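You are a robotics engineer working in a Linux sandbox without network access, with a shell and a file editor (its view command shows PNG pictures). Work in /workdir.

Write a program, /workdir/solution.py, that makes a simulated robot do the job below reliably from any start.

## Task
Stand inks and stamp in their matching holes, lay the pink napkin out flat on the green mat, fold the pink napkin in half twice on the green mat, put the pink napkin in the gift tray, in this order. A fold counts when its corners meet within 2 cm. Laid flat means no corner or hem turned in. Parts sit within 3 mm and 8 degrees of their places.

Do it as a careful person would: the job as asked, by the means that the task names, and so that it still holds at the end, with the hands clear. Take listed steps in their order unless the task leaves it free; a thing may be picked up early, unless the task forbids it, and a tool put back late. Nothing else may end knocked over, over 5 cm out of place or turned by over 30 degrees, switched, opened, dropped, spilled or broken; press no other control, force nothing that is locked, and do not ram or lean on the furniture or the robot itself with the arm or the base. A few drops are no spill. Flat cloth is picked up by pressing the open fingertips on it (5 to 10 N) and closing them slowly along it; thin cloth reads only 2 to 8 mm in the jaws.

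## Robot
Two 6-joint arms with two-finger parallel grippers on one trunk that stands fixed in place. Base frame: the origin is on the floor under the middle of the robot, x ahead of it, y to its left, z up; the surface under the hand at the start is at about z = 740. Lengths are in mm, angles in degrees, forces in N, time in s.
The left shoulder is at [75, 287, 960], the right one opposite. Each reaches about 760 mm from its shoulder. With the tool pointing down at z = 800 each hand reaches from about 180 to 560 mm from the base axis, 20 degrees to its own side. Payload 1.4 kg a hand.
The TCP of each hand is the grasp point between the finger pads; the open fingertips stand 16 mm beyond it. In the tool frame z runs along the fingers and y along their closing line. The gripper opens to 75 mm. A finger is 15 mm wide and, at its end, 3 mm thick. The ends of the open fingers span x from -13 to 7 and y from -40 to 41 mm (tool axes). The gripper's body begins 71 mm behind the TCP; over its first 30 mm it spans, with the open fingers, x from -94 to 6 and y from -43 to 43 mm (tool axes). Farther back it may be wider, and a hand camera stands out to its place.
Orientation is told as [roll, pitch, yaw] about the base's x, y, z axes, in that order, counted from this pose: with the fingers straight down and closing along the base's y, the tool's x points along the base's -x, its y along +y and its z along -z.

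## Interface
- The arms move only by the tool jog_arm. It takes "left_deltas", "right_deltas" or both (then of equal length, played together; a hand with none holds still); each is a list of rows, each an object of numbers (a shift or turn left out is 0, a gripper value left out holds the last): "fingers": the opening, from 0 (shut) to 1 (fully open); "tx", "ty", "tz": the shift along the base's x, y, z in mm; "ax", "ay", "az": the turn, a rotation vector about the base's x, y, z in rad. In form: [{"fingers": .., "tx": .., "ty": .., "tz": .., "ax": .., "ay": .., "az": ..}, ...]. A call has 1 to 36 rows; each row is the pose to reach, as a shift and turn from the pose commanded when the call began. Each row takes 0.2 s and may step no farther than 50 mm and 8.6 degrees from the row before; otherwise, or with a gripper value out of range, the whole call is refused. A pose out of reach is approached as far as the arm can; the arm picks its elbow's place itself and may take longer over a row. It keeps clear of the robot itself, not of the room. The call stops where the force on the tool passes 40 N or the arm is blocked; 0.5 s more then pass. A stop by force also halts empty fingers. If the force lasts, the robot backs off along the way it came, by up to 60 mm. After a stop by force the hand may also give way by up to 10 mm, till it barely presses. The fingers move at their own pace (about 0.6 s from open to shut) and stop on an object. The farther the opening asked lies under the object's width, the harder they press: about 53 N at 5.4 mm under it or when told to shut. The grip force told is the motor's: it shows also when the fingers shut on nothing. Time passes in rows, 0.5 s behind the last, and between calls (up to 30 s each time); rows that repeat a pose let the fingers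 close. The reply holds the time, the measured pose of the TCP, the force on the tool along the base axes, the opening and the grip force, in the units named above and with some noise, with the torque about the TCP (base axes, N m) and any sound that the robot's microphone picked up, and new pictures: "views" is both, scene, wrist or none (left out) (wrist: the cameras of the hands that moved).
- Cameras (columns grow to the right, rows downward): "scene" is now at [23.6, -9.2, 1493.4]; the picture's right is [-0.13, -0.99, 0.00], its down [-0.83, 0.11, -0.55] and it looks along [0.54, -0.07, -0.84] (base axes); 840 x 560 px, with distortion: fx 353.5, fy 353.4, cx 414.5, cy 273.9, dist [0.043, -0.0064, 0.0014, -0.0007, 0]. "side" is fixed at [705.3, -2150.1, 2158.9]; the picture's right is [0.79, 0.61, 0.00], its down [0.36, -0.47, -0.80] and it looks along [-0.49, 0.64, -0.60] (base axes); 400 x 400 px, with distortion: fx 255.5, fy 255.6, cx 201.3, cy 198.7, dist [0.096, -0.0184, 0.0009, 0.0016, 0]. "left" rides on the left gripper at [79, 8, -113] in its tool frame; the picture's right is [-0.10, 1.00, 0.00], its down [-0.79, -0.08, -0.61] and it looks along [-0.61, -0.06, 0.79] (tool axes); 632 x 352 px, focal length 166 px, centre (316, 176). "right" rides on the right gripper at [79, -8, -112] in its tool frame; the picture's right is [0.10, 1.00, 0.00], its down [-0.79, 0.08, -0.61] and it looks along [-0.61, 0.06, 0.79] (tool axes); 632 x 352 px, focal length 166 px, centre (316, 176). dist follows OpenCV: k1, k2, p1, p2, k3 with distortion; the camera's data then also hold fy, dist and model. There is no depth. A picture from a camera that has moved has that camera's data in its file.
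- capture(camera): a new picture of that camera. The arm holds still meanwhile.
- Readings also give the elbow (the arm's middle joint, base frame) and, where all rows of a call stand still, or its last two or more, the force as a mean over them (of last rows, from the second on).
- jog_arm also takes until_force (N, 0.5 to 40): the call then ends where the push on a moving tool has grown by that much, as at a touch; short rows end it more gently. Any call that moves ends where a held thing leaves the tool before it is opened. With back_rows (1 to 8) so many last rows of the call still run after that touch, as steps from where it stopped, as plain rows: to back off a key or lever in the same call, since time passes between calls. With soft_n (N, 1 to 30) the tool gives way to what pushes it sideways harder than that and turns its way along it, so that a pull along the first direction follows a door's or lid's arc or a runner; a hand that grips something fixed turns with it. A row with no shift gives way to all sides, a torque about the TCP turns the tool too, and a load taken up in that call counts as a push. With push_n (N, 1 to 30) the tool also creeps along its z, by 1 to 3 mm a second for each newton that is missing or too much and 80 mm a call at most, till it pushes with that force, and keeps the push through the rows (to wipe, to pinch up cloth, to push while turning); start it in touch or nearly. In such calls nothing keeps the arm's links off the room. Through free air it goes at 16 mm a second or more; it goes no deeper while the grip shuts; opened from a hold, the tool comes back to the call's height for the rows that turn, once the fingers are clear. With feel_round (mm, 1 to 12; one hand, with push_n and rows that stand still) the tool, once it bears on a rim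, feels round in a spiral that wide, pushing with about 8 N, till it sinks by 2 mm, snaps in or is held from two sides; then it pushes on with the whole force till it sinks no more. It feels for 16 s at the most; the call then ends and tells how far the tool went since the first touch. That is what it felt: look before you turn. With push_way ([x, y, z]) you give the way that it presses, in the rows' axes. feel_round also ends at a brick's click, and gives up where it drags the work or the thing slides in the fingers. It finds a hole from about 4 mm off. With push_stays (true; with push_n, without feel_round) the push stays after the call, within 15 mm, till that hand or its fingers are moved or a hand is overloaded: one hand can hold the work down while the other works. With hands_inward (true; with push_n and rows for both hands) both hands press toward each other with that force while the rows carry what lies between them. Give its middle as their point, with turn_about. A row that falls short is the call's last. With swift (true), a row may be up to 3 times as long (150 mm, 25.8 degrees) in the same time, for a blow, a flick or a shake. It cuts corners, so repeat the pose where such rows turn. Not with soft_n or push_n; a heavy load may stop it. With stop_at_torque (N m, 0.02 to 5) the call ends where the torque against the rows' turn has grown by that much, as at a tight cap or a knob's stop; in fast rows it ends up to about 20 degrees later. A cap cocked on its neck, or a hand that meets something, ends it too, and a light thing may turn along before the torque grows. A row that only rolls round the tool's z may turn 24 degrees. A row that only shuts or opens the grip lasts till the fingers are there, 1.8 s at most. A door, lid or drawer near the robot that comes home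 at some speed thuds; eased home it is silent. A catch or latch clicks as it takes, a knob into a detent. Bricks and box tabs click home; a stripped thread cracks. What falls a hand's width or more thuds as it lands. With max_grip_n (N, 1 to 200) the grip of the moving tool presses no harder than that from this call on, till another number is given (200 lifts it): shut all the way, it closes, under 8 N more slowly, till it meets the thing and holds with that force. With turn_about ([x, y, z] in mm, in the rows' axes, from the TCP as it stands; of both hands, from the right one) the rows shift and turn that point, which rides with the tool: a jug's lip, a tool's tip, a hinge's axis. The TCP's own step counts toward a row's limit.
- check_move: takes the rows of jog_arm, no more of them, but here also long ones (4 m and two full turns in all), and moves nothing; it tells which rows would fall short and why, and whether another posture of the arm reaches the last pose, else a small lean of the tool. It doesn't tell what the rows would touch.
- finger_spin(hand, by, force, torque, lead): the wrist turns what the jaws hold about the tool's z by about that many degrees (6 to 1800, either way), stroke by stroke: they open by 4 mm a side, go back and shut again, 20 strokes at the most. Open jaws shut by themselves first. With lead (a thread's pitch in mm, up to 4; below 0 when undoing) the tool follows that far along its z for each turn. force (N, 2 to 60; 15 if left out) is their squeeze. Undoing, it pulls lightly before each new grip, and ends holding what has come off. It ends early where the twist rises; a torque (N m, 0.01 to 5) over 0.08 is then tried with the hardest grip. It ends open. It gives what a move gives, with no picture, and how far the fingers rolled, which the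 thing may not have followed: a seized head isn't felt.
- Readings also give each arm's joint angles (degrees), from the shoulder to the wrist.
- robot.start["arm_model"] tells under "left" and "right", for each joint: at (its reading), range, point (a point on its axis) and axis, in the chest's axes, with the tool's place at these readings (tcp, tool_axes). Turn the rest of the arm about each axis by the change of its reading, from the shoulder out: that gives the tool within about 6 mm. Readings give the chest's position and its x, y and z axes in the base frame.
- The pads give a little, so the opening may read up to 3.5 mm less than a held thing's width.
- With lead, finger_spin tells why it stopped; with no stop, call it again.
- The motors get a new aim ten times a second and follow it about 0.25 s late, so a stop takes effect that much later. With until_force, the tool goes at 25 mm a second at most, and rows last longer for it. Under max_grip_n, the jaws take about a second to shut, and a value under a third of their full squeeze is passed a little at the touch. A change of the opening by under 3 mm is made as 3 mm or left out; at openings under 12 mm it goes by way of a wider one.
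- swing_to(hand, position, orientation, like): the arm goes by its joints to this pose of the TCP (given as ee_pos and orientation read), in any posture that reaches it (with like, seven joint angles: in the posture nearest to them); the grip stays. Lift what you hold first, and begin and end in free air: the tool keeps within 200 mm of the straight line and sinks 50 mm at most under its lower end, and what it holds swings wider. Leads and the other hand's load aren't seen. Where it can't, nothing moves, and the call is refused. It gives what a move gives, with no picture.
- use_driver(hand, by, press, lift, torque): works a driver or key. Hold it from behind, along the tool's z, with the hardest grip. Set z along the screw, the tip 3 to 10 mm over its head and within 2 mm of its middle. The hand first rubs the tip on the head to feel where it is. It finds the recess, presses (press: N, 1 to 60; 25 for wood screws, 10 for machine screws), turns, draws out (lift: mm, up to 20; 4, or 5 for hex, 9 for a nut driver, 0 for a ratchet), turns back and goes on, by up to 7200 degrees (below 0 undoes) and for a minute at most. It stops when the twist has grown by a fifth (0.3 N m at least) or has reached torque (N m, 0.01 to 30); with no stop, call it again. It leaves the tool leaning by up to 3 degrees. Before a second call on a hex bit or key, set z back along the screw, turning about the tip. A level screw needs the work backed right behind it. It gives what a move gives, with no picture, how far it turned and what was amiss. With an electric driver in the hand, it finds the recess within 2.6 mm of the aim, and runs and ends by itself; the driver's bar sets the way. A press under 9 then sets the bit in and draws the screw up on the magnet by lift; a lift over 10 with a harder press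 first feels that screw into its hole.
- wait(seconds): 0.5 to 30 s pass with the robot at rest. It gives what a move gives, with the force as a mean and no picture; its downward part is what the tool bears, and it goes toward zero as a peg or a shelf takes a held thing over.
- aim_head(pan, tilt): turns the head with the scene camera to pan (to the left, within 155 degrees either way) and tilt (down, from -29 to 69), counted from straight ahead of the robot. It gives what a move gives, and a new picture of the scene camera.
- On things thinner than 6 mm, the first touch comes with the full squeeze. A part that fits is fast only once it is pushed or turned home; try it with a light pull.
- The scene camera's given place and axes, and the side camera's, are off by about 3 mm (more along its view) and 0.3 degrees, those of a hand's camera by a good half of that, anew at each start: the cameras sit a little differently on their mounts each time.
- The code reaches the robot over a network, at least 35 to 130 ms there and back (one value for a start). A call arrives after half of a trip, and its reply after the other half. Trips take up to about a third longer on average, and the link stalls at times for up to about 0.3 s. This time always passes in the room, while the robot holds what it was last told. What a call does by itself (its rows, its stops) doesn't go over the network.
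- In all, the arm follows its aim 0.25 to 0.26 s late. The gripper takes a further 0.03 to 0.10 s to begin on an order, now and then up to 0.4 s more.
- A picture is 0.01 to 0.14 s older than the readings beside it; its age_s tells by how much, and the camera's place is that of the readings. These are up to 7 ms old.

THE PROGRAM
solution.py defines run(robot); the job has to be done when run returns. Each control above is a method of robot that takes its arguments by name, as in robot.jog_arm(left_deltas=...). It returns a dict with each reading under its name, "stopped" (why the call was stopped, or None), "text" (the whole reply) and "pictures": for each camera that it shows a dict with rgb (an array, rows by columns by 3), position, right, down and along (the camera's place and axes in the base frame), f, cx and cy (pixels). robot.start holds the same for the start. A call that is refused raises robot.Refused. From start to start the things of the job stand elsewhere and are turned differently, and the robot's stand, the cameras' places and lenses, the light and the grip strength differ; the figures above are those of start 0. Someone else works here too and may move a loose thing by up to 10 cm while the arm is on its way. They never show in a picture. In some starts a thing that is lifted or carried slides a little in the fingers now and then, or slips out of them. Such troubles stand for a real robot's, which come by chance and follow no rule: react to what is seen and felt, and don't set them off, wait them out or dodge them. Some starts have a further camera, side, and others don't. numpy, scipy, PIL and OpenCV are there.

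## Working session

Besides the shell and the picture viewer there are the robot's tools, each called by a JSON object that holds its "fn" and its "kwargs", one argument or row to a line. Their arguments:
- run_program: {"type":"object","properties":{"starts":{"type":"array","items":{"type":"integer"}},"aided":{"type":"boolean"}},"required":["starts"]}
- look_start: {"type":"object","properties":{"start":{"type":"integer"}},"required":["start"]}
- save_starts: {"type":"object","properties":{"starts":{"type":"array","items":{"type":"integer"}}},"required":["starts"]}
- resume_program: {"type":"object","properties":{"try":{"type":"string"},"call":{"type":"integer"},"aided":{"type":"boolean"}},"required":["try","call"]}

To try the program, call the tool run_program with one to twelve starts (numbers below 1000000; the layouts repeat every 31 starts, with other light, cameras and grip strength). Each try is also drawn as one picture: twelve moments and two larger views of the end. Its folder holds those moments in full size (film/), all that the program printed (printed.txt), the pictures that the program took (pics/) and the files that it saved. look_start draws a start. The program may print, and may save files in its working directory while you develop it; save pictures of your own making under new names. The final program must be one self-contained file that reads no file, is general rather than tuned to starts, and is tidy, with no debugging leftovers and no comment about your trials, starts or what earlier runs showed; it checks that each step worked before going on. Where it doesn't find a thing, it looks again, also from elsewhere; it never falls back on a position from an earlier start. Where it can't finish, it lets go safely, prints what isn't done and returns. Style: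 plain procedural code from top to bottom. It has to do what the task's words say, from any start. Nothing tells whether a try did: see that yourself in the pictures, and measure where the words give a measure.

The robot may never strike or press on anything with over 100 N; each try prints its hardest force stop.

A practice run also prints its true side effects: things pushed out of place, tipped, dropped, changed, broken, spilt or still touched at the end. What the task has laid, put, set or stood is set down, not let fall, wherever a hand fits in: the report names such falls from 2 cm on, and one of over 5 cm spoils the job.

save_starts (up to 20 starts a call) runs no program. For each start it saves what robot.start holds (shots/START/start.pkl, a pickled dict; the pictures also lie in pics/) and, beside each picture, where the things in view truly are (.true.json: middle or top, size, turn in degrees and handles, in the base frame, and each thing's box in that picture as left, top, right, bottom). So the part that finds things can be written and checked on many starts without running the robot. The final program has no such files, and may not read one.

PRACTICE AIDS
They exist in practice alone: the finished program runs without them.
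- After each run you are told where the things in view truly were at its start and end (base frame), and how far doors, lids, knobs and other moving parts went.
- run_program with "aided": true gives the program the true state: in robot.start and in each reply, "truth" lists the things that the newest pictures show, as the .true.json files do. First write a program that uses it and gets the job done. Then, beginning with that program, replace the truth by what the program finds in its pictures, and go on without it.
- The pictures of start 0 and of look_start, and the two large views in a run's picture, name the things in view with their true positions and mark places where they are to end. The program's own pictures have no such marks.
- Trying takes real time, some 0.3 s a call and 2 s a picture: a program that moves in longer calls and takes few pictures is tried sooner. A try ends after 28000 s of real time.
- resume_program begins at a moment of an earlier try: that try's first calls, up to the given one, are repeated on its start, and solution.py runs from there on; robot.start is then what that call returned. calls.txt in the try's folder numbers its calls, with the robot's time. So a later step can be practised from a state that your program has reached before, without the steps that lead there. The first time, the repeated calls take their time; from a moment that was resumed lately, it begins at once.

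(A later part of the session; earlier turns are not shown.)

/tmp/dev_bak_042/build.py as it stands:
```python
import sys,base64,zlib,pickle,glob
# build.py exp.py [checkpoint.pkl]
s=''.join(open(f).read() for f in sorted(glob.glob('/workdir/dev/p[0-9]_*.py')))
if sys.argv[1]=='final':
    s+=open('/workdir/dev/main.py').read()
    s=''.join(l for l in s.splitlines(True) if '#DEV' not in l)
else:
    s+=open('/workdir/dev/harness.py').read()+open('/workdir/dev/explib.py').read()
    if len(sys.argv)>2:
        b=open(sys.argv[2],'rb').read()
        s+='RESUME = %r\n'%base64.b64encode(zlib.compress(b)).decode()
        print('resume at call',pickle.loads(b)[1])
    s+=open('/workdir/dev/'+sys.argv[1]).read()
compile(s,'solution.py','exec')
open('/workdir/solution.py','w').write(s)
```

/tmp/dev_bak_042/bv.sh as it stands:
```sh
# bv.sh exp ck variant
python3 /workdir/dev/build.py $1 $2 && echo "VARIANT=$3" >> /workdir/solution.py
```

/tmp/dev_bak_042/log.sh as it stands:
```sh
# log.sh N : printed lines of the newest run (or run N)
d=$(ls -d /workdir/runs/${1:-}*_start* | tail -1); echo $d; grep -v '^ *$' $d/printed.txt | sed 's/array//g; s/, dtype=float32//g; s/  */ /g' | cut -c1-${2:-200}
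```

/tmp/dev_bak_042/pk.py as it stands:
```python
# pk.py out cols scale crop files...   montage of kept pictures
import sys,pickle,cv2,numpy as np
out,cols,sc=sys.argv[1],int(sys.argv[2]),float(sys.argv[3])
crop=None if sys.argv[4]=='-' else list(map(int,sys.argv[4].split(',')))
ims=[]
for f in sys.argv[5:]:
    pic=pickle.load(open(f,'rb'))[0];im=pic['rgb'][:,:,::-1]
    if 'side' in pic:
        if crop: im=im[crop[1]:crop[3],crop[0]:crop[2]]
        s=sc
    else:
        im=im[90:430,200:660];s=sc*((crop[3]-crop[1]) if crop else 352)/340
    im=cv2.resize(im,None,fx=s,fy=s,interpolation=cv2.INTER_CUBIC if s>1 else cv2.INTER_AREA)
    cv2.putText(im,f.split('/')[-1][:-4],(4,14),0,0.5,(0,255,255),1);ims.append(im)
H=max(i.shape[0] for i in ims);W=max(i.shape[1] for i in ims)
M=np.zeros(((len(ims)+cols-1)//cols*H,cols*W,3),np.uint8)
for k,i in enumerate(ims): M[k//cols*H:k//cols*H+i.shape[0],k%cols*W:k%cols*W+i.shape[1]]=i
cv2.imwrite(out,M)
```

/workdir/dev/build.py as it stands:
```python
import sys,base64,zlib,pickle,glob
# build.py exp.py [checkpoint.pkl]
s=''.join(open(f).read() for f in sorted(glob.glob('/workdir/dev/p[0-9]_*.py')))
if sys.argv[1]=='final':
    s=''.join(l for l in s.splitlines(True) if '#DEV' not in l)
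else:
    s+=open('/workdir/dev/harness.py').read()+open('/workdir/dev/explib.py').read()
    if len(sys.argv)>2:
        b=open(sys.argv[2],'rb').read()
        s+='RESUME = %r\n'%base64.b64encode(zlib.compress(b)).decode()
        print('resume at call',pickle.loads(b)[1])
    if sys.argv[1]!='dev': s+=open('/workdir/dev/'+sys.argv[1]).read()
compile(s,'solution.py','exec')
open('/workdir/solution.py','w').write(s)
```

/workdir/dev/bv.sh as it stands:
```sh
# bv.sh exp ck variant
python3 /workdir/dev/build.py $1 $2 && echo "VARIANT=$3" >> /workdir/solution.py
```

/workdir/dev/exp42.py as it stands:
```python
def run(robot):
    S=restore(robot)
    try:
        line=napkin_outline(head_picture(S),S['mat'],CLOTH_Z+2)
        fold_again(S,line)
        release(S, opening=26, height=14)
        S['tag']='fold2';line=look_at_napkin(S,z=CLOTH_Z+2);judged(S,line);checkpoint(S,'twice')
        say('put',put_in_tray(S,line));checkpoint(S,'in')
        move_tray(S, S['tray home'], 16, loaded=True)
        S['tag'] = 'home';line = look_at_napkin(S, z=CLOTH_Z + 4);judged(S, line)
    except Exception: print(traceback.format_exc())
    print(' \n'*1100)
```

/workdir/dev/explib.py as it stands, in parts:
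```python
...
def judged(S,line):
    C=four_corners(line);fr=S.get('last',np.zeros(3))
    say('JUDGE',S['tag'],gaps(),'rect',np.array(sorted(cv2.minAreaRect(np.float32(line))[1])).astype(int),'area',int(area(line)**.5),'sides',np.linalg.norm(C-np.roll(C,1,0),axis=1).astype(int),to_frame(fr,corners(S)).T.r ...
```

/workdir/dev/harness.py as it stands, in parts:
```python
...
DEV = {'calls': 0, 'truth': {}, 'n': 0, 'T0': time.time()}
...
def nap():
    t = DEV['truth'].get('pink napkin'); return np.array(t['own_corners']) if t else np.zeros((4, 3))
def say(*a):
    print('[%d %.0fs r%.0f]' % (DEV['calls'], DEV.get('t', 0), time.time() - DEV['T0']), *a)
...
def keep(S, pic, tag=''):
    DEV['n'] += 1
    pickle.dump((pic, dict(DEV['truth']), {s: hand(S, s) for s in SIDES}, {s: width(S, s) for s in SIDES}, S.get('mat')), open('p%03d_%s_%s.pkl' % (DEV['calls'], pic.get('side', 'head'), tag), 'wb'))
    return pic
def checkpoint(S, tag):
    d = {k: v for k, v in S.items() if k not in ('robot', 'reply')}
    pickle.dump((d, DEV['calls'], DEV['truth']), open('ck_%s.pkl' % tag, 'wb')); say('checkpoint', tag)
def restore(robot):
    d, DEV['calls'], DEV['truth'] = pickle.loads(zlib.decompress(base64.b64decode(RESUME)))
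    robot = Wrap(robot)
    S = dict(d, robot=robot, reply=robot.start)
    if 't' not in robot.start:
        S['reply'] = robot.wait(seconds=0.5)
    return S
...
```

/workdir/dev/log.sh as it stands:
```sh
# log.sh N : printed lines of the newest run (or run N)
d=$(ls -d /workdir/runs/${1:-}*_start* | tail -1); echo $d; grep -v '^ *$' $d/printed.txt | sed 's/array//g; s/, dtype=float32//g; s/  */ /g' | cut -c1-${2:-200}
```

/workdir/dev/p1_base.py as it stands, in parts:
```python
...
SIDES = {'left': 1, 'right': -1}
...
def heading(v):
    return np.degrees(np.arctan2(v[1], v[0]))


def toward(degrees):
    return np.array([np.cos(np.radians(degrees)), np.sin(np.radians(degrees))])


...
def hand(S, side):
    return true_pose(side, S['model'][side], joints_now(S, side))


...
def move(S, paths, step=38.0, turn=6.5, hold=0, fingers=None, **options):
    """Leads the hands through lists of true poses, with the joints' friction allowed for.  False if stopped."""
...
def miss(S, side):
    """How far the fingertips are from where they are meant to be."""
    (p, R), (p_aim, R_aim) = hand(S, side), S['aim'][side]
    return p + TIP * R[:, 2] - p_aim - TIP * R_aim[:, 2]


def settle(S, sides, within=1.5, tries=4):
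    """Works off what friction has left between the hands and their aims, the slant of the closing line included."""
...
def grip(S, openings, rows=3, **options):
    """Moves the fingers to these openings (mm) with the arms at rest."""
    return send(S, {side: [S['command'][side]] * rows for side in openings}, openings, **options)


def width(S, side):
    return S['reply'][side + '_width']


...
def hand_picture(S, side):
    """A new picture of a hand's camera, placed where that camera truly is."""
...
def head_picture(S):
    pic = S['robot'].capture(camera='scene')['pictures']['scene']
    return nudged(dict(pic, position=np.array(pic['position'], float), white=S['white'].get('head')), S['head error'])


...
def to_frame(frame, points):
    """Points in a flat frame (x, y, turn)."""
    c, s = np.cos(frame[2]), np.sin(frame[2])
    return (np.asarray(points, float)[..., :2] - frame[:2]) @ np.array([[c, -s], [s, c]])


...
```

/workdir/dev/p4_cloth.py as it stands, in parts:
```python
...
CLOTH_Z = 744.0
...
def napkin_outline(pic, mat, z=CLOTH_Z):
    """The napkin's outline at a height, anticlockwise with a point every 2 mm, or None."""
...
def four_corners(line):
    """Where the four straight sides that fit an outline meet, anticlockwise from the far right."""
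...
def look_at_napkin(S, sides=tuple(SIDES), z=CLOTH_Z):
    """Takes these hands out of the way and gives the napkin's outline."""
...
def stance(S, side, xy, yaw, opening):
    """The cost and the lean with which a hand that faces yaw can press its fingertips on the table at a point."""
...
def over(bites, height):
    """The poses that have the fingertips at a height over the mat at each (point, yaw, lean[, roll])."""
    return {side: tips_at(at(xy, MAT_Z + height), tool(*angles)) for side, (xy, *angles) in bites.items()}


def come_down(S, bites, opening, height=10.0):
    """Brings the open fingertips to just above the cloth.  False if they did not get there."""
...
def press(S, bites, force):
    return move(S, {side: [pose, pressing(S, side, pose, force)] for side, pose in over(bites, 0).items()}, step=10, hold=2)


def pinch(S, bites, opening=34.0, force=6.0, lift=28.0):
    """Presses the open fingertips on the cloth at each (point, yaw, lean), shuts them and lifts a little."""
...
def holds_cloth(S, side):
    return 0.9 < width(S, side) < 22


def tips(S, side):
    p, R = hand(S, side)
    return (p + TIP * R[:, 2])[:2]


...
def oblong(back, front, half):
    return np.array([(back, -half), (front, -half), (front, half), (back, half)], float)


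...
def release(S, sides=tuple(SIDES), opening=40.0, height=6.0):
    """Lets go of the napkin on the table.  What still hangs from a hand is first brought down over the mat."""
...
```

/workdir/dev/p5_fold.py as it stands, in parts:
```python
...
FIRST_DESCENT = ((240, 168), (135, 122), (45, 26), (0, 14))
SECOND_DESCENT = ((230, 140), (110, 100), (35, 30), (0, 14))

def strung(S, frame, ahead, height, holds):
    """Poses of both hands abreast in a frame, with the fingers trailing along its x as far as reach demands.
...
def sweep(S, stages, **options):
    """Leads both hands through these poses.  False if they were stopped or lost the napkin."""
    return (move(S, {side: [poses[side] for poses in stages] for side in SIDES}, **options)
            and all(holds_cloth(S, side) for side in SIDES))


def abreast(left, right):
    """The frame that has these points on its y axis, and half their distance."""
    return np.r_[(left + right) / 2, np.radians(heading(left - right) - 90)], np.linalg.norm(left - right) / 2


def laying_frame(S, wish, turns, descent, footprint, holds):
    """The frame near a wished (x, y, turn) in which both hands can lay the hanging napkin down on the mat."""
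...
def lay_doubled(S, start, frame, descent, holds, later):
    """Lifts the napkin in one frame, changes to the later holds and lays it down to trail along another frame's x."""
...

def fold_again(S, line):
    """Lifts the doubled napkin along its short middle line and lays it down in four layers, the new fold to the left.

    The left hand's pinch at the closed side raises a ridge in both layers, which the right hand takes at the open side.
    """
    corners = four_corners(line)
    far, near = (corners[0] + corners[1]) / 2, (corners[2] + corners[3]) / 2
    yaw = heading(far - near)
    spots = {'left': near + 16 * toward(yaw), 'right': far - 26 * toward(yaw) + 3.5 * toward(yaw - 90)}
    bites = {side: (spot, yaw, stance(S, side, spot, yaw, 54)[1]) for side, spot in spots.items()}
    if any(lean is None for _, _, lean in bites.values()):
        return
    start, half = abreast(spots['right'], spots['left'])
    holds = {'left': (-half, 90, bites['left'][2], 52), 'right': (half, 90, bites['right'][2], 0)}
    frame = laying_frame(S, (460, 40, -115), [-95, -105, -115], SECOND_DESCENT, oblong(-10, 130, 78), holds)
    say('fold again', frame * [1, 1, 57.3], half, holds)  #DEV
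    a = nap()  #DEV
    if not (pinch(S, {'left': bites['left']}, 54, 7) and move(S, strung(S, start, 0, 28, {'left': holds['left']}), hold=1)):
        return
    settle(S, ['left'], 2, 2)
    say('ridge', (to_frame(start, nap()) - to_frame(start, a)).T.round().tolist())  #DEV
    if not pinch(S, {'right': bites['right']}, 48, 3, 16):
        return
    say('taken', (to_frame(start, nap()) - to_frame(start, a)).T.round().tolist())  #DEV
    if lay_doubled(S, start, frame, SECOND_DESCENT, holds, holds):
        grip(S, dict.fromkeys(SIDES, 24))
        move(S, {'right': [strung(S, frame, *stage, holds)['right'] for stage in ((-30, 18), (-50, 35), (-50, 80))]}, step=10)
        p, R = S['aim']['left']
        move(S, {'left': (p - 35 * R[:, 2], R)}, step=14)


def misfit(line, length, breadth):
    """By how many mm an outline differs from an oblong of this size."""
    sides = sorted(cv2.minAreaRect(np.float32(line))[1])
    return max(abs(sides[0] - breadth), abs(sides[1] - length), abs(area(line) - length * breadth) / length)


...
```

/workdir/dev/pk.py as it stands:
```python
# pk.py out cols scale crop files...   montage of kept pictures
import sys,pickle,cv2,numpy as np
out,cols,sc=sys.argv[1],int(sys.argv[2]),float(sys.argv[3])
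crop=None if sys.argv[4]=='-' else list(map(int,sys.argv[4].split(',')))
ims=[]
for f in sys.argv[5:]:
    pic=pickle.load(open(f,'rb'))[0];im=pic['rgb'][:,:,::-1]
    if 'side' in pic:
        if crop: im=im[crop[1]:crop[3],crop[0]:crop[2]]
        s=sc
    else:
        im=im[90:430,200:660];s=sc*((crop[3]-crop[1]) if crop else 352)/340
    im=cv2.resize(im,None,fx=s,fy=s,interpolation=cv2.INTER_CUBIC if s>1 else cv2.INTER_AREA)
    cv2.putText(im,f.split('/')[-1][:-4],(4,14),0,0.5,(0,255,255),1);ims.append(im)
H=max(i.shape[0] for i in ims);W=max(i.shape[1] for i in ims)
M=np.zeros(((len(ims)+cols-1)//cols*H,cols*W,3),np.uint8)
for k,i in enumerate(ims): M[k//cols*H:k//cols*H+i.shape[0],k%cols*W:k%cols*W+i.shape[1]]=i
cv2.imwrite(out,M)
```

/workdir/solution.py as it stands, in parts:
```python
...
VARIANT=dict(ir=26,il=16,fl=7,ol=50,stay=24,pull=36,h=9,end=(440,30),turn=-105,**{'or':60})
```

```bash
cd /workdir; sh dev/log.sh "" 260; python3 dev/pk.py /tmp/a.png 3 2 190,0,460,220 $(ls -d runs/*_start* | tail -1)/p*.pkl
```

```text
/workdir/runs/062_start2
[429 693s r42] pinch [('left', ([356.1, -71.4, -0.9, 3. ]))] [([ 1. , 1. , 13.1])] [([ 1. , -0.4])] [1.8]
[429 693s r42] left pinched [[2, 1, -3, -5], [-14, -11, -21, -23]] [2, 1, 2, 8] [1.8, 25.7]
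[430 695s r47] pulled [[14, 14, -10, -12], [-22, -19, -30, -32]] [2, 1, 2, 8] [1.8, 25.7]
[431 696s r51] pulled [[22, 22, -14, -16], [-28, -25, -43, -45]] [2, 1, 2, 8] [1.8, 25.7]
[434 701s r65] rolled [[26, 27, -13, -15], [-41, -38, -57, -59]] [2, 1, 1, 8] [1.8, 25.7]
[441 711s r93] down [[26, 27, -13, -15], [-41, -38, -57, -59]] [2, 1, 1, 8] [1.8, 59.6]
[442 714s r103] right pinched [[26, 26, -23, -26], [-41, -38, -54, -53]] [2, 1, 2, 9] [1.8, 2.9]
[446 720s r123] hanging [[217.0, 219.0, 220.0, 231.0], [76.0, 77.0, 57.0, 55.0]] [3. 1. 1. 5.] [1.8, 2.9]
[447 724s r138] laid [[119, 127, 130, 132], [93, 91, 69, 65]] [1, 3, 6, 10] [ 9 5 22 31 26 27] [1.8, 2.9] [[-1, -58], [3, 60]]
[453 734s r157] fold2 open 0.27 top 762.0 [[499, -109, 743], [495, -117, 745], [473, -114, 748], [468, -115, 753]] 
[453 734s r157] JUDGE fold2 [ 9 7 22 33 26 28] rect [161 180] area 161 sides [188 160 147 159] [[119, 127, 130, 132], [93, 91, 69, 64]] [ 1 3 6 11]
[453 734s r157] checkpoint twice
```

View /tmp/a.png

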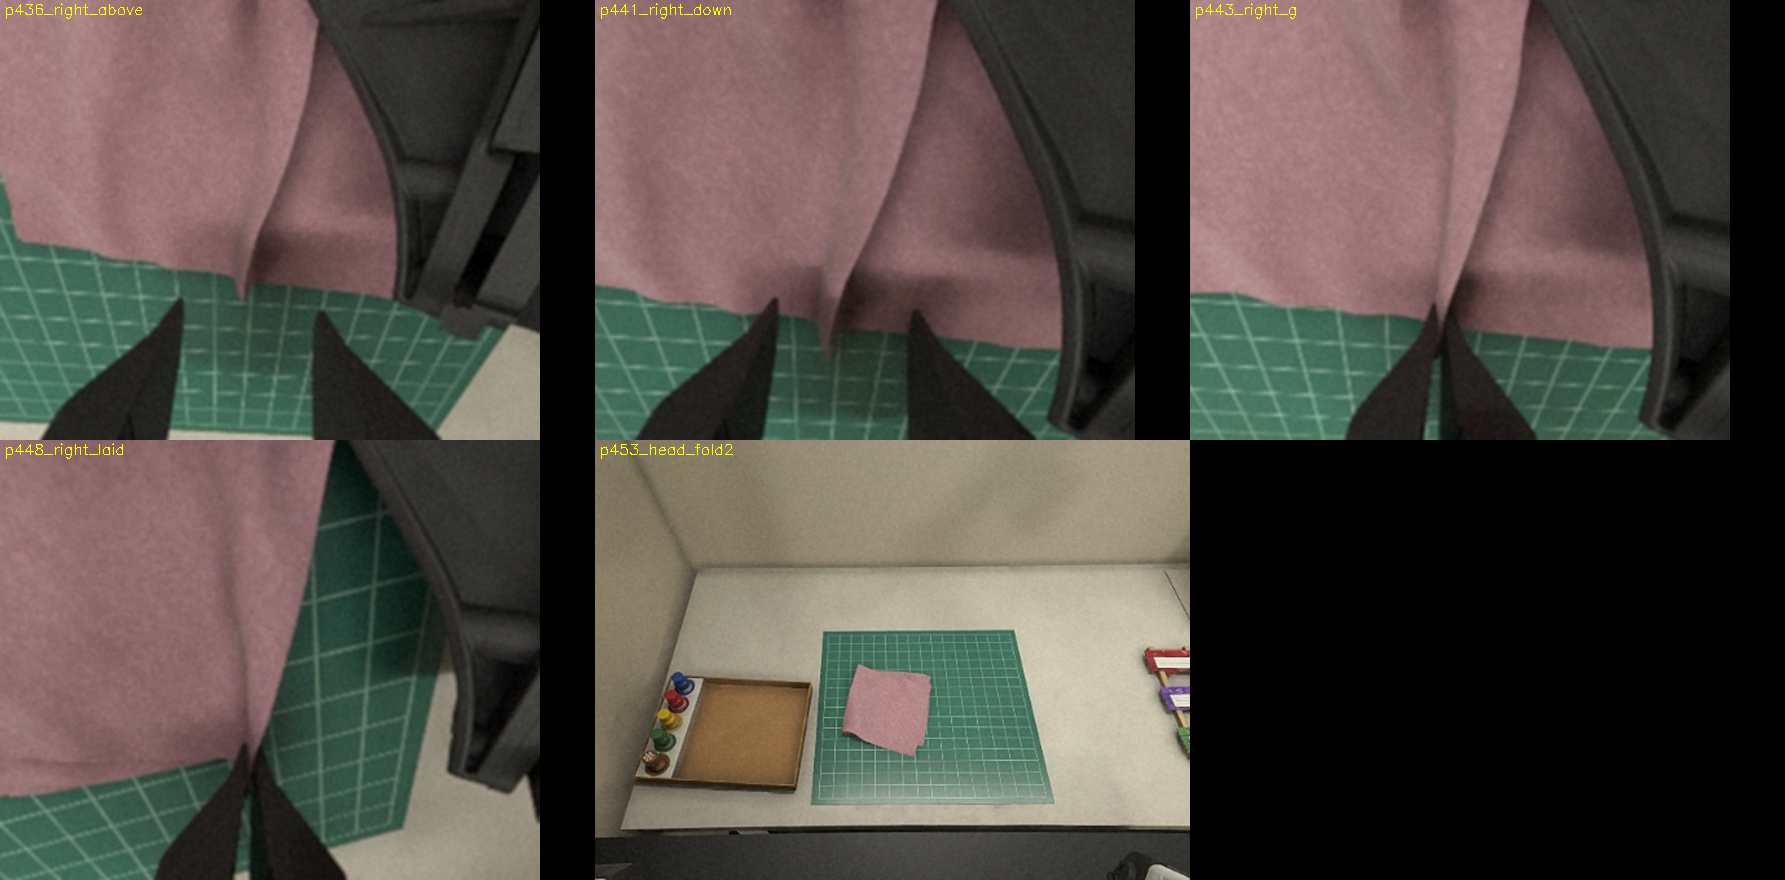

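```bash
cd /workdir; sh dev/bv.sh exp43.py runs/055_start2/ck_once.pkl "dict(ir=26,il=18,fl=7,ol=34,stay=30,pull=36,h=9,end=(440,30),turn=-105,**{'or':60})"
```

```text
resume at call 419
```

{"fn": "resume_program", "kwargs": {
  "try": "055_start2",
  "call": 419,
  "aided": true
}}

```text
start 2: the program ran to its end; ended at 728 s after 34 calls; force stops 0; side effects: none; picture: runs/063_start2/film.png
truly, at the start (base frame, mm): gift tray middle [388.0, 220.0, 754.0], turned -149.0 degrees; blue ink bottle middle [219.0, -226.0, 769.0], turned 35.0 degrees; red ink bottle middle [311.0, -356.0, 769.0], turned 108.0 degrees; yellow ink bottle middle [404.0, -383.0, 769.0], turned -34.0 degrees; green ink bottle middle [259.0, -396.0, 769.0], turned 0.0 degrees; snowflake stamp middle [424.0, -454.0, 767.0], turned 18.0 degrees; pink napkin middle [561.0, -326.0, 756.0], its own corners [[530.0, -233.0, 744.0], [513.0, -313.0, 741.0], [552.0, -492.0, 741.0], [644.0, -270.0, 741.0]], 32% lying open; green mat top [425.0, -100.0, 742.0], turned -90.0 degrees; gift tray top [405.0, 194.0, 746.0], turned -149.0 degrees
truly, at the end (base frame, mm): gift tray middle [374.0, 270.0, 753.0], turned 176.0 degrees; blue ink bottle middle [462.0, 370.0, 773.0], turned 147.0 degrees; red ink bottle middle [423.0, 372.0, 773.0], turned -148.0 degrees; yellow ink bottle middle [384.0, 375.0, 773.0], turned 74.0 degrees; green ink bottle middle [345.0, 378.0, 773.0], turned 114.0 degrees; snowflake stamp middle [305.0, 381.0, 771.0], turned 142.0 degrees; pink napkin middle [427.0, -29.0, 745.0], its own corners [[496.0, -107.0, 743.0], [492.0, -114.0, 745.0], [484.0, -118.0, 745.0], [482.0, -116.0, 749.0]], 27% lying open; green mat top [425.0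, -100.0, 742.0], turned -90.0 degrees; gift tray top [372.0, 239.0, 744.0], turned 176.0 degrees; green album page middle [347.0, -615.0, 755.0], turned -87.0 degrees
]]
[453 728s r142] fold2 open 0.27 top 757.0 [[496, -107, 743], [492, -114, 745], [484, -118, 745], [482, -116, 749]] 
[453 728s r142] JUDGE fold2 [ 8  4  8 17 16 10] rect [160 165] area 159 sides [167 158 153 159] [[117, 125, 131, 130], [89, 87, 81, 78]] [1 3 3 7]
[453 728s r142] checkpoint twice
```

```bash
cd /workdir; sh dev/log.sh "" 260; python3 dev/pk.py /tmp/a.png 3 2 190,0,460,220 $(ls -d runs/*_start* | tail -1)/p*.pkl
```

```text
/workdir/runs/063_start2
[429 688s r36] pinch [('left', ([358.1, -71.4, -0.9, 3. ]))] [([ 0.4, 0.8, 12.2])] [([0.2, 0.9])] [2.2]
[429 688s r36] left pinched [[3, 1, -5, -7], [-16, -13, -17, -18]] [2, 1, 2, 8] [2.2, 25.7]
[430 689s r40] pulled [[14, 13, -17, -19], [-19, -17, -26, -28]] [2, 1, 2, 8] [2.2, 25.7]
[431 691s r46] pulled [[23, 23, -24, -25], [-27, -24, -35, -36]] [2, 1, 2, 8] [2.2, 25.7]
[434 695s r61] rolled [[28, 28, -24, -26], [-43, -40, -42, -44]] [2, 1, 2, 8] [1.8, 25.7]
[441 705s r88] down [[28, 28, -24, -26], [-43, -40, -42, -44]] [2, 1, 2, 8] [1.8, 59.6]
[442 708s r94] right pinched [[28, 28, -25, -26], [-43, -40, -42, -43]] [2, 1, 2, 8] [1.8, 2.9]
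[446 714s r111] hanging [[214.0, 213.0, 216.0, 230.0], [75.0, 72.0, 67.0, 64.0]] [5. 1. 1. 7.] [1.8, 2.9]
[447 717s r123] laid [[117, 125, 131, 133], [89, 87, 81, 77]] [1, 2, 3, 7] [ 8 5 9 20 16 13] [1.8, 2.9] [[0, -57], [5, 56]]
[453 728s r142] fold2 open 0.27 top 757.0 [[496, -107, 743], [492, -114, 745], [484, -118, 745], [482, -116, 749]] 
[453 728s r142] JUDGE fold2 [ 8 4 8 17 16 10] rect [160 165] area 159 sides [167 158 153 159] [[117, 125, 131, 130], [89, 87, 81, 78]] [1 3 3 7]
[453 728s r142] checkpoint twice
```

View /tmp/a.png

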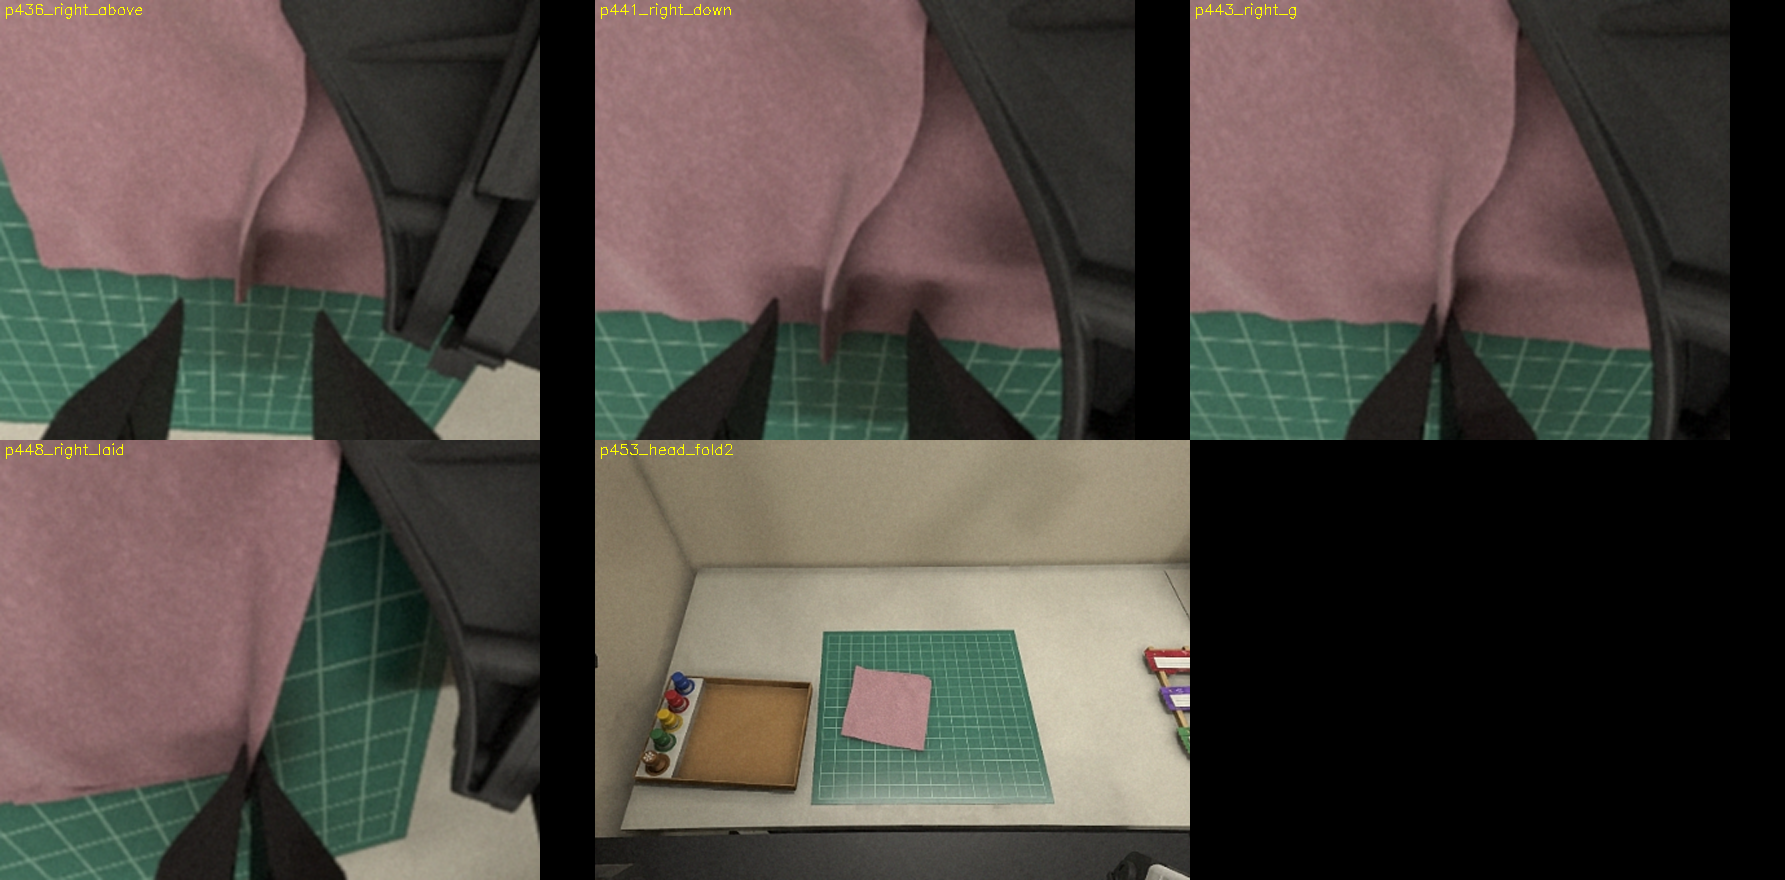

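```bash
cd /workdir; python3 - <<'E'
s=open('dev/p5_fold.py').read()
s=s.replace("SECOND_DESCENT = ((230, 140), (110, 100), (35, 30), (0, 14))","SECOND_DESCENT = ((240, 154), (115, 110), (40, 30), (0, 14))")
a=s.index('def fold_again'); b=s.index('def misfit')
s=s[:a]+'''def fold_again(S, line):
    """Lifts the doubled napkin along its short middle line, turns it and lays it down in four layers.

    A pinch takes only the upper layer.  So the left hand pinches the closed side and draws it back, which raises a fin
    of both layers along the middle line, and leans aside for the right hand to take that fin by its faces.
    """
    corners = four_corners(line)
    far, near = (corners[0] + corners[1]) / 2, (corners[2] + corners[3]) / 2
    yaw = heading(far - near)
    first, spots = near + 18 * toward(yaw), {'left': near - 18 * toward(yaw), 'right': far - 62 * toward(yaw)}
    leans = {'left': stance(S, 'left', first, yaw, 34)[1], 'right': stance(S, 'right', spots['right'], yaw, 56)[1]}
    if None in leans.values():
        return
    start, half = abreast(spots['left'], spots['right'])
    aside, rolled = (half, -90, leans['left'], -52), (-half, -90, leans['right'], 52)
    later = {'left': (half + 2, -90, 24, 46), 'right': (-half - 2, -55, -10, 46)}
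    frame = laying_frame(S, (400, -30, -20), [-20], SECOND_DESCENT, oblong(-10, 135, 75), later)
    say('fold again', frame * [1, 1, 57.3], half, leans)  #DEV
    a = nap()  #DEV
    if not (pinch(S, {'left': (first, yaw, leans['left'])}, lift=30)
            and move(S, over({'left': (spots['left'], yaw, leans['left'])}, 30), step=8)
            and move(S, strung(S, start, 0, 30, {'left': aside}), hold=1)):
        return
    settle(S, ['left'], 2, 2)
    say('ridge', (to_frame(start, nap()) - to_frame(start, a)).T.round().tolist())  #DEV
    if come_down(S, {'right': (spots['right'], yaw, leans['right'])}, 56, 8):
        keep(S, hand_picture(S, 'right'), 'fin')  #DEV
        grip(S, {'right': np.linspace(48, 0, 7)}, rows=8)
        say('taken', (to_frame(start, nap()) - to_frame(start, a)).T.round().tolist(), width(S, 'right'))  #DEV
        if holds_cloth(S, 'right') and sweep(S, [strung(S, start, 0, 80, {'left': aside, 'right': rolled})]):
            lay_doubled(S, start, frame, SECOND_DESCENT, {'left': (half, -90, max(leans['left'], 24), 0), 'right': rolled}, later)


'''+s[b:]
open('dev/p5_fold.py','w').write(s)
E
python3 dev/build.py dev; python3 dev/plan.py 2>&1 | cut -c1-260 | grep -A3 again | grep -v '^--';sh dev/bv.sh exp42.py runs/055_start2/ck_once.pkl "0"
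```

```text
    S['aim']={s:parked(s) for s in SIDES};fold_again(S,box(S['last'],-20,137,158));rep('again',S['last']*[1,1,57.3])
                                          ~~~~~~~~~~^^^^^^^^^^^^^^^^^^^^^^^^^^^^^^
  File "solution.py", line 1724, in fold_again
    keep(S, hand_picture(S, 'right'), 'fin')  #DEV
            ~~~~~~~~~~~~^^^^^^^^^^^^
  File "solution.py", line 350, in hand_picture
resume at call 419
```

{"fn": "resume_program", "kwargs": {
  "try": "055_start2",
  "call": 419,
  "aided": true
}}

```text
start 2: the program ran to its end; ended at 822 s after 84 calls; force stops 0; side effects: none; picture: runs/064_start2/film.png
truly, at the start (base frame, mm): gift tray middle [388.0, 220.0, 754.0], turned -149.0 degrees; blue ink bottle middle [219.0, -226.0, 769.0], turned 35.0 degrees; red ink bottle middle [311.0, -356.0, 769.0], turned 108.0 degrees; yellow ink bottle middle [404.0, -383.0, 769.0], turned -34.0 degrees; green ink bottle middle [259.0, -396.0, 769.0], turned 0.0 degrees; snowflake stamp middle [424.0, -454.0, 767.0], turned 18.0 degrees; pink napkin middle [561.0, -326.0, 756.0], its own corners [[530.0, -233.0, 744.0], [513.0, -313.0, 741.0], [552.0, -492.0, 741.0], [644.0, -270.0, 741.0]], 32% lying open; green mat top [425.0, -100.0, 742.0], turned -90.0 degrees; gift tray top [405.0, 194.0, 746.0], turned -149.0 degrees
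truly, at the end (base frame, mm): gift tray middle [386.0, 220.0, 754.0], turned -148.0 degrees; blue ink bottle middle [398.0, 353.0, 773.0], turned -177.0 degrees; red ink bottle middle [365.0, 331.0, 773.0], turned -112.0 degrees; yellow ink bottle middle [331.0, 311.0, 773.0], turned 110.0 degrees; green ink bottle middle [298.0, 290.0, 773.0], turned 150.0 degrees; snowflake stamp middle [264.0, 268.0, 771.0], turned 179.0 degrees; pink napkin middle [377.0, 188.0, 749.0], its own corners [[485.0, 192.0, 748.0], [488.0, 191.0, 747.0], [470.0, 149.0, 751.0], [473.0, 137.0, 747.0]], 29% lying open; green mat top [425.0, -100.0, 742.0], turned -90.0 degrees; gift tray top [403.0, 193.0, 746.0], turned -148.0 degrees; green album page middle [347.0, -615.0, 755.0], turned -87.0 degrees
] tray off [-0.7  0.5] 0.3819718634205458
[503 822s r316] home open 0.29 top 764.0 [[485, 192, 748], [488, 191, 747], [470, 149, 751], [473, 137, 747]] 
[503 822s r316] JUDGE home [ 3 13 45 56 45 56] rect [165 186] area 163 sides [161 184 153 169] [[66, 68, 102, 114], [125, 127, 97, 96]] [6 5 9 5]
```

```bash
cd /workdir; sh dev/log.sh "" 260; python3 dev/pk.py /tmp/a.png 3 1 - $(ls -d runs/*_start* | tail -1)/p*.pkl
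```

```text
/workdir/runs/064_start2
[420 673s r2] fold again [400. -24.5 -20. ] 55.454235 {'left': 3, 'right': 3}
[429 693s r40] pinch [('left', ([358.1, -71.4, -0.9, 3. ]))] [([-3.4, 3.7, 11.8])] [([-3. , 0.6])] [2.0]
[432 698s r58] ridge [[-17.0, -16.0, 23.0, 23.0], [46.0, 44.0, 37.0, 38.0]]
[439 710s r92] taken [[-17.0, -16.0, 42.0, 47.0], [46.0, 44.0, 30.0, 28.0]] 2.9
[443 723s r146] hanging [[270.0, 270.0, 248.0, 228.0], [-64.0, -66.0, -88.0, -85.0]] [18. 10. 38. 42.] [2.0, 2.9]
[449 735s r185] fold2 open 0.27 top 770.0 [[489, -153, 744], [493, -155, 743], [453, -156, 743], [437, -140, 742]] 
[449 735s r185] JUDGE fold2 [ 4 22 40 53 36 57] rect [164 177] area 160 sides [164 172 155 158] [[127, 132, 94, 74], [-90, -90, -105, -95]] [2 1 1 0]
[449 735s r185] checkpoint twice
[450 735s r186] dock [(6, [363.0, 243.0, -206.0], 1, 0), (8, [348.0, 239.0, -202.0], 1, 4), (9, [377.0, 246.0, -210.0], 1, -4)]
[451 735s r188] tray off [10.5 29.1] 22.29345501505054
[451 735s r188] carry tray [373.3 272.3 176.7] [362.8 243.2 154.4] 1.347750414519009 (-103, -15, -90, 5)
[459 749s r195] wall 2.4 [-0.5 0.2 -1.1]
[468 763s r210] tray off [-3. 0.1] -0.9903477410358619
[469 763s r212] fold2 open 0.27 top 770.0 [[489, -153, 744], [493, -155, 743], [453, -156, 743], [437, -140, 742]] 
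[469 763s r212] checkpoint staged469
[476 775s r235] nip 19 [412.5 35.8 -71.2] 2.0 [9.6 1.5] 56 [[-9.0, -8.0, -5.0, -4.0], [1.0, 2.0, 2.0, 1.0]]
[484 792s r282] tray open 0.29 top 764.0 [[390, 142, 747], [390, 138, 746], [345, 132, 751], [336, 123, 747]] 
[484 792s r282] JUDGE tray [ 4 13 45 57 46 56] rect [169 186] area 165 sides [166 181 156 171] [[83, 87, 79, 84], [19, 17, -27, -39]] [5 4 9 5]
[484 792s r282] in tray 2.0 26.068344116210938
[484 792s r282] put True
[484 792s r282] checkpoint in
[485 792s r284] tray off [-27.2 21.5] -58.85408440973836
[485 792s r284] carry tray [359.3 243.7 153.1] [386.5 222.1 211.9] 2.1477504145190087 (-103, -15, 90, 1)
[493 805s r294] wall 2.4 [ 1. 0.4 -0.6]
[502 822s r315] tray off [-0.7 0.5] 0.3819718634205458
[503 822s r316] home open 0.29 top 764.0 [[485, 192, 748], [488, 191, 747], [470, 149, 751], [473, 137, 747]] 
[503 822s r316] JUDGE home [ 3 13 45 56 45 56] rect [165 186] area 163 sides [161 184 153 169] [[66, 68, 102, 114], [125, 127, 97, 96]] [6 5 9 5]
```

View /tmp/a.png

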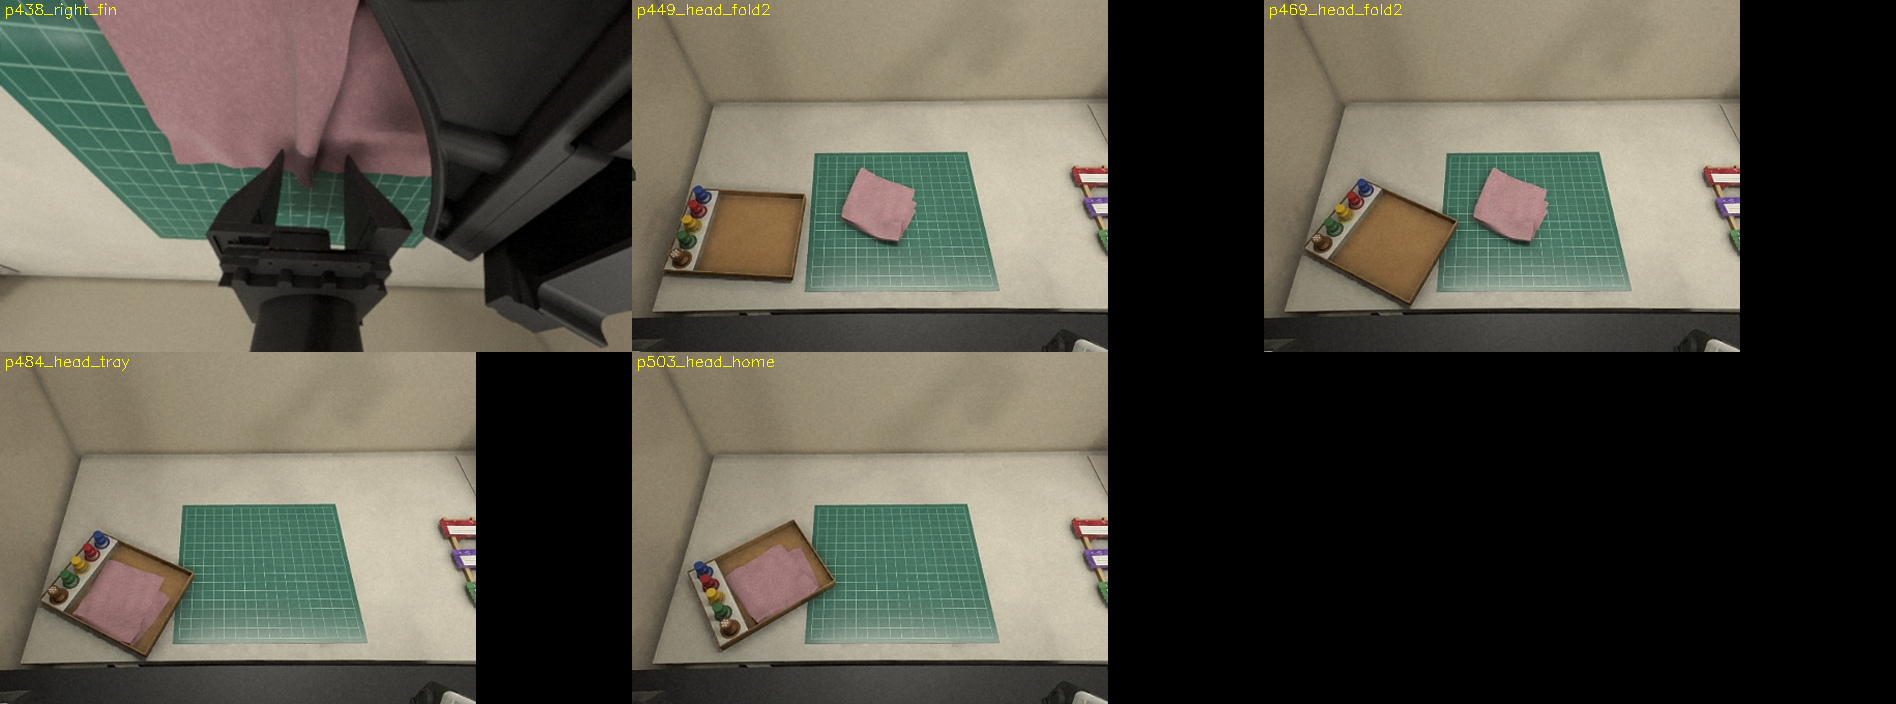

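```bash
cd /workdir; python3 dev/pk.py /tmp/a.png 3 2.6 210,0,440,220 runs/064_start2/p438_right_fin.pkl runs/063_start2/p441_right_down.pkl runs/062_start2/p441_right_down.pkl; for r in 063 064; do sed -n '1,200p' runs/${r}_start2/calls.txt | tail -n +470 | head -5; done; tail -95 runs/064_start2/calls.txt | head -25 | cut -c1-200;  tail -36 runs/063_start2/calls.txt | head -16 | cut -c1-200
```

```text
409 651.0 s jog_arm
410 652.8 s jog_arm
411 654.9 s jog_arm
412 659.5 s jog_arm
413 660.5 s jog_arm
414 664.9 s jog_arm
415 665.9 s jog_arm
416 667.2 s jog_arm
417 668.4 s jog_arm
418 673.2 s jog_arm
419 673.3 s capture
420 673.4 s capture
421 677.2 s jog_arm
422 678.2 s jog_arm
423 679.4 s jog_arm
424 680.4 s jog_arm
425 681.3 s jog_arm
426 682.3 s jog_arm
427 684.1 s jog_arm
428 691.1 s jog_arm
429 693.1 s jog_arm
430 694.6 s jog_arm
431 697.2 s jog_arm
432 698.2 s jog_arm
433 701.6 s jog_arm
418 673.2 s jog_arm
419 673.3 s capture
420 673.4 s capture
421 677.0 s jog_arm
422 678.0 s jog_arm
423 679.2 s jog_arm
424 680.1 s jog_arm
425 681.1 s jog_arm
426 682.1 s jog_arm
427 683.9 s jog_arm
428 686.0 s jog_arm
429 688.0 s jog_arm
430 689.4 s jog_arm
431 690.8 s jog_arm
432 693.4 s jog_arm
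433 694.3 s jog_arm
```

View /tmp/a.png

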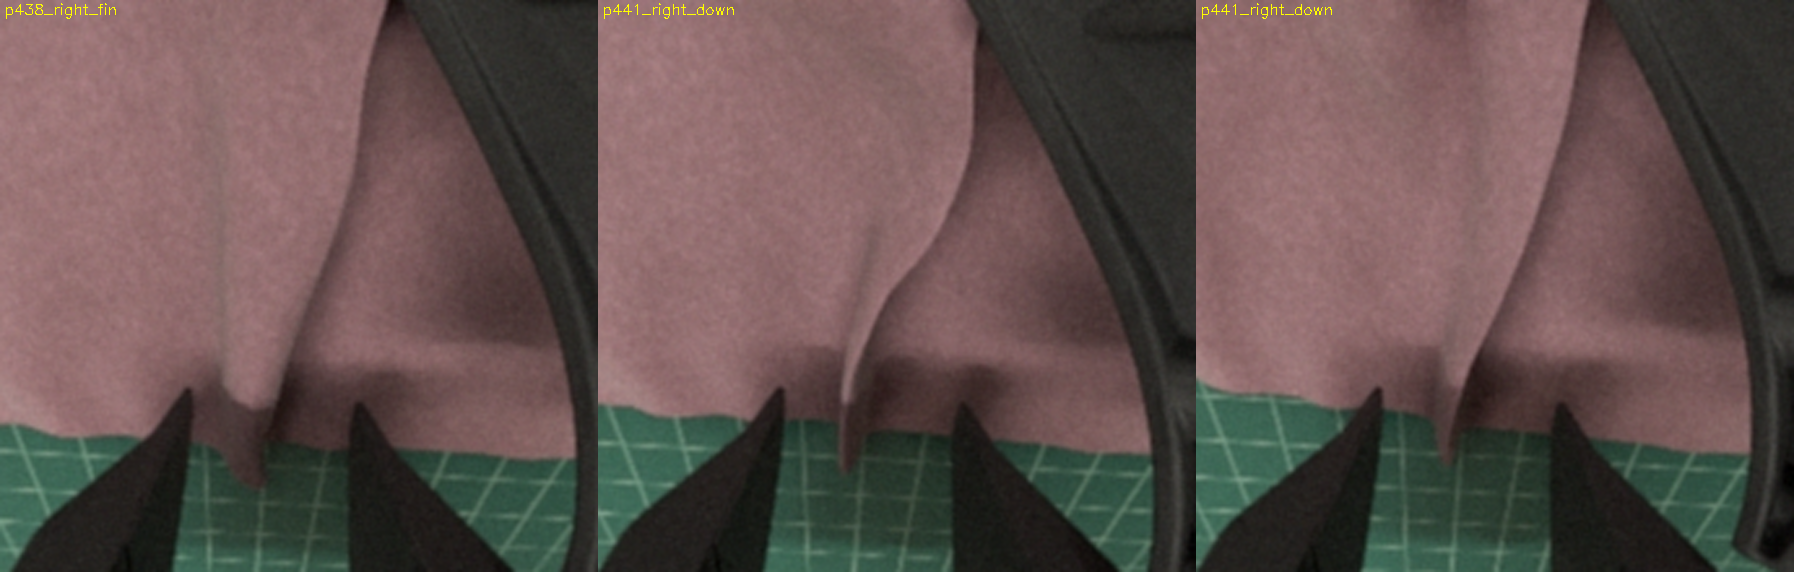

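```bash
cd /workdir; cat > dev/exp44.py <<'E'
r=lambda a:np.round(a).astype(int).tolist()
def settle_log(S,sides,within=1.5,tries=4,_s=settle):
    for k in range(tries):
        n=DEV['calls'];m=[np.r_[miss(S,s),np.degrees(hand(S,s)[1][2,1]-S['aim'][s][1][2,1])] for s in sides]
        _s(S,sides,within,1)
        if DEV['calls']==n: break
        print('      settle',m,'->',[np.r_[miss(S,s),np.degrees(hand(S,s)[1][2,1]-S['aim'][s][1][2,1])] for s in sides])
settle=settle_log
def fold_again(S, line):
    V=VARIANT
    corners_ = four_corners(line)
    far, near = (corners_[0] + corners_[1]) / 2, (corners_[2] + corners_[3]) / 2
    yaw = heading(far - near)
    first, spots = near + 18 * toward(yaw), {'left': near - (V['pull']-18) * toward(yaw), 'right': far - (26+V['pull']) * toward(yaw)}
    leans = {'left': stance(S, 'left', first, yaw, 34)[1], 'right': stance(S, 'right', spots['right'], yaw, 56)[1]}
    start, half = abreast(spots['left'], spots['right'])
    aside, rolled = (half, -90, leans['left'], -52), (-half, -90, leans['right'], 52)
    later = {'left': (half + 2, -90, 24, 46), 'right': (-half - 2, -55, -10, 46)}
    frame = laying_frame(S, (400, -30, -20), [-20], SECOND_DESCENT, oblong(-10, 135, 75), later)
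    a = nap()
    def log(t): say(t, r((to_frame(start, nap()) - to_frame(start, a)).T), r(nap()[:,2]-742), [width(S,s) for s in SIDES])
    seed=far-20*toward(yaw);b={'right':(seed,yaw,stance(S,'right',seed,yaw,34)[1])}
    come_down(S,b,34);press(S,b,6);say('pressed',tips(S,'right')-seed)
    grip(S,{'right':np.linspace(34,V['seed'],6)[1:]},rows=5);log('seeded')
    move(S,over(b,8),step=8);move(S,over(b,45),step=14,fingers={'right':30},hold=1);log('left seed');keep(S,hand_picture(S,'right'),'seed')
    p,R=S['aim']['right'];move(S,{'right':(p+[0,-150,90],R)})
    pinch(S, {'left': (first, yaw, leans['left'])}, lift=V['stay']);log('pinched')
    move(S, over({'left': (spots['left'], yaw, leans['left'])}, V['stay']), step=8,hold=1);log('pulled')
    move(S, strung(S, start, 0, V['stay'], {'left': aside}), hold=1);settle(S, ['left'], 2, 2);log('rolled')
    come_down(S, {'right': (spots['right'], yaw, leans['right'])}, 56, V['h'])
    keep(S, hand_picture(S, 'right'), 'fin');log('down')
    grip(S, {'right': np.linspace(48, 0, 7)}, rows=8);log('taken')
    sweep(S, [strung(S, start, 0, 80, {'left': aside, 'right': rolled})])
    lay_doubled(S, start, frame, SECOND_DESCENT, {'left': (half, -90, max(leans['left'], 24), 0), 'right': rolled}, later)
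def run(robot):
    S=restore(robot)
    try:
        line=napkin_outline(head_picture(S),S['mat'],CLOTH_Z+2)
        fold_again(S,line)
        release(S, opening=26, height=14)
        S['tag']='fold2';line=look_at_napkin(S,z=CLOTH_Z+2);judged(S,line);checkpoint(S,'twice')
    except Exception: print(traceback.format_exc())
    print(' \n'*1100)
E
sh dev/bv.sh exp44.py runs/055_start2/ck_once.pkl "dict(seed=12,stay=26,pull=30,h=11)"
```

```text
resume at call 419
```

{"fn": "resume_program", "kwargs": {
  "try": "055_start2",
  "call": 419,
  "aided": true
}}

```text
start 2: the program ran to its end; ended at 751 s after 42 calls; force stops 0; side effects: none; picture: runs/065_start2/film.png
truly, at the start (base frame, mm): gift tray middle [388.0, 220.0, 754.0], turned -149.0 degrees; blue ink bottle middle [219.0, -226.0, 769.0], turned 35.0 degrees; red ink bottle middle [311.0, -356.0, 769.0], turned 108.0 degrees; yellow ink bottle middle [404.0, -383.0, 769.0], turned -34.0 degrees; green ink bottle middle [259.0, -396.0, 769.0], turned 0.0 degrees; snowflake stamp middle [424.0, -454.0, 767.0], turned 18.0 degrees; pink napkin middle [561.0, -326.0, 756.0], its own corners [[530.0, -233.0, 744.0], [513.0, -313.0, 741.0], [552.0, -492.0, 741.0], [644.0, -270.0, 741.0]], 32% lying open; green mat top [425.0, -100.0, 742.0], turned -90.0 degrees; gift tray top [405.0, 194.0, 746.0], turned -149.0 degrees
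truly, at the end (base frame, mm): gift tray middle [374.0, 270.0, 753.0], turned 176.0 degrees; blue ink bottle middle [462.0, 370.0, 773.0], turned 147.0 degrees; red ink bottle middle [423.0, 372.0, 773.0], turned -148.0 degrees; yellow ink bottle middle [384.0, 375.0, 773.0], turned 74.0 degrees; green ink bottle middle [345.0, 378.0, 773.0], turned 114.0 degrees; snowflake stamp middle [305.0, 381.0, 771.0], turned 142.0 degrees; pink napkin middle [436.0, -57.0, 746.0], its own corners [[450.0, -157.0, 744.0], [462.0, -163.0, 743.0], [464.0, -162.0, 743.0], [437.0, -150.0, 743.0]], 26% lying open; green mat top [425.0, -100.0, 742.0], turned -90.0 degrees; gift tray top [372.0, 239.0, 744.0], turned 176.0 degrees; green album page middle [347.0, -615.0, 755.0], turned -87.0 degrees
1 750s r173] fold2 open 0.26 top 764.0 [[450, -157, 744], [462, -163, 743], [464, -162, 743], [437, -150, 743]] 
[461 750s r173] JUDGE fold2 [13 29  2 14 14 28] rect [158 168] area 158 sides [165 158 158 152] [[92, 105, 107, 77], [-107, -109, -107, -105]] [2 1 1 1]
[461 750s r173] checkpoint twice
```

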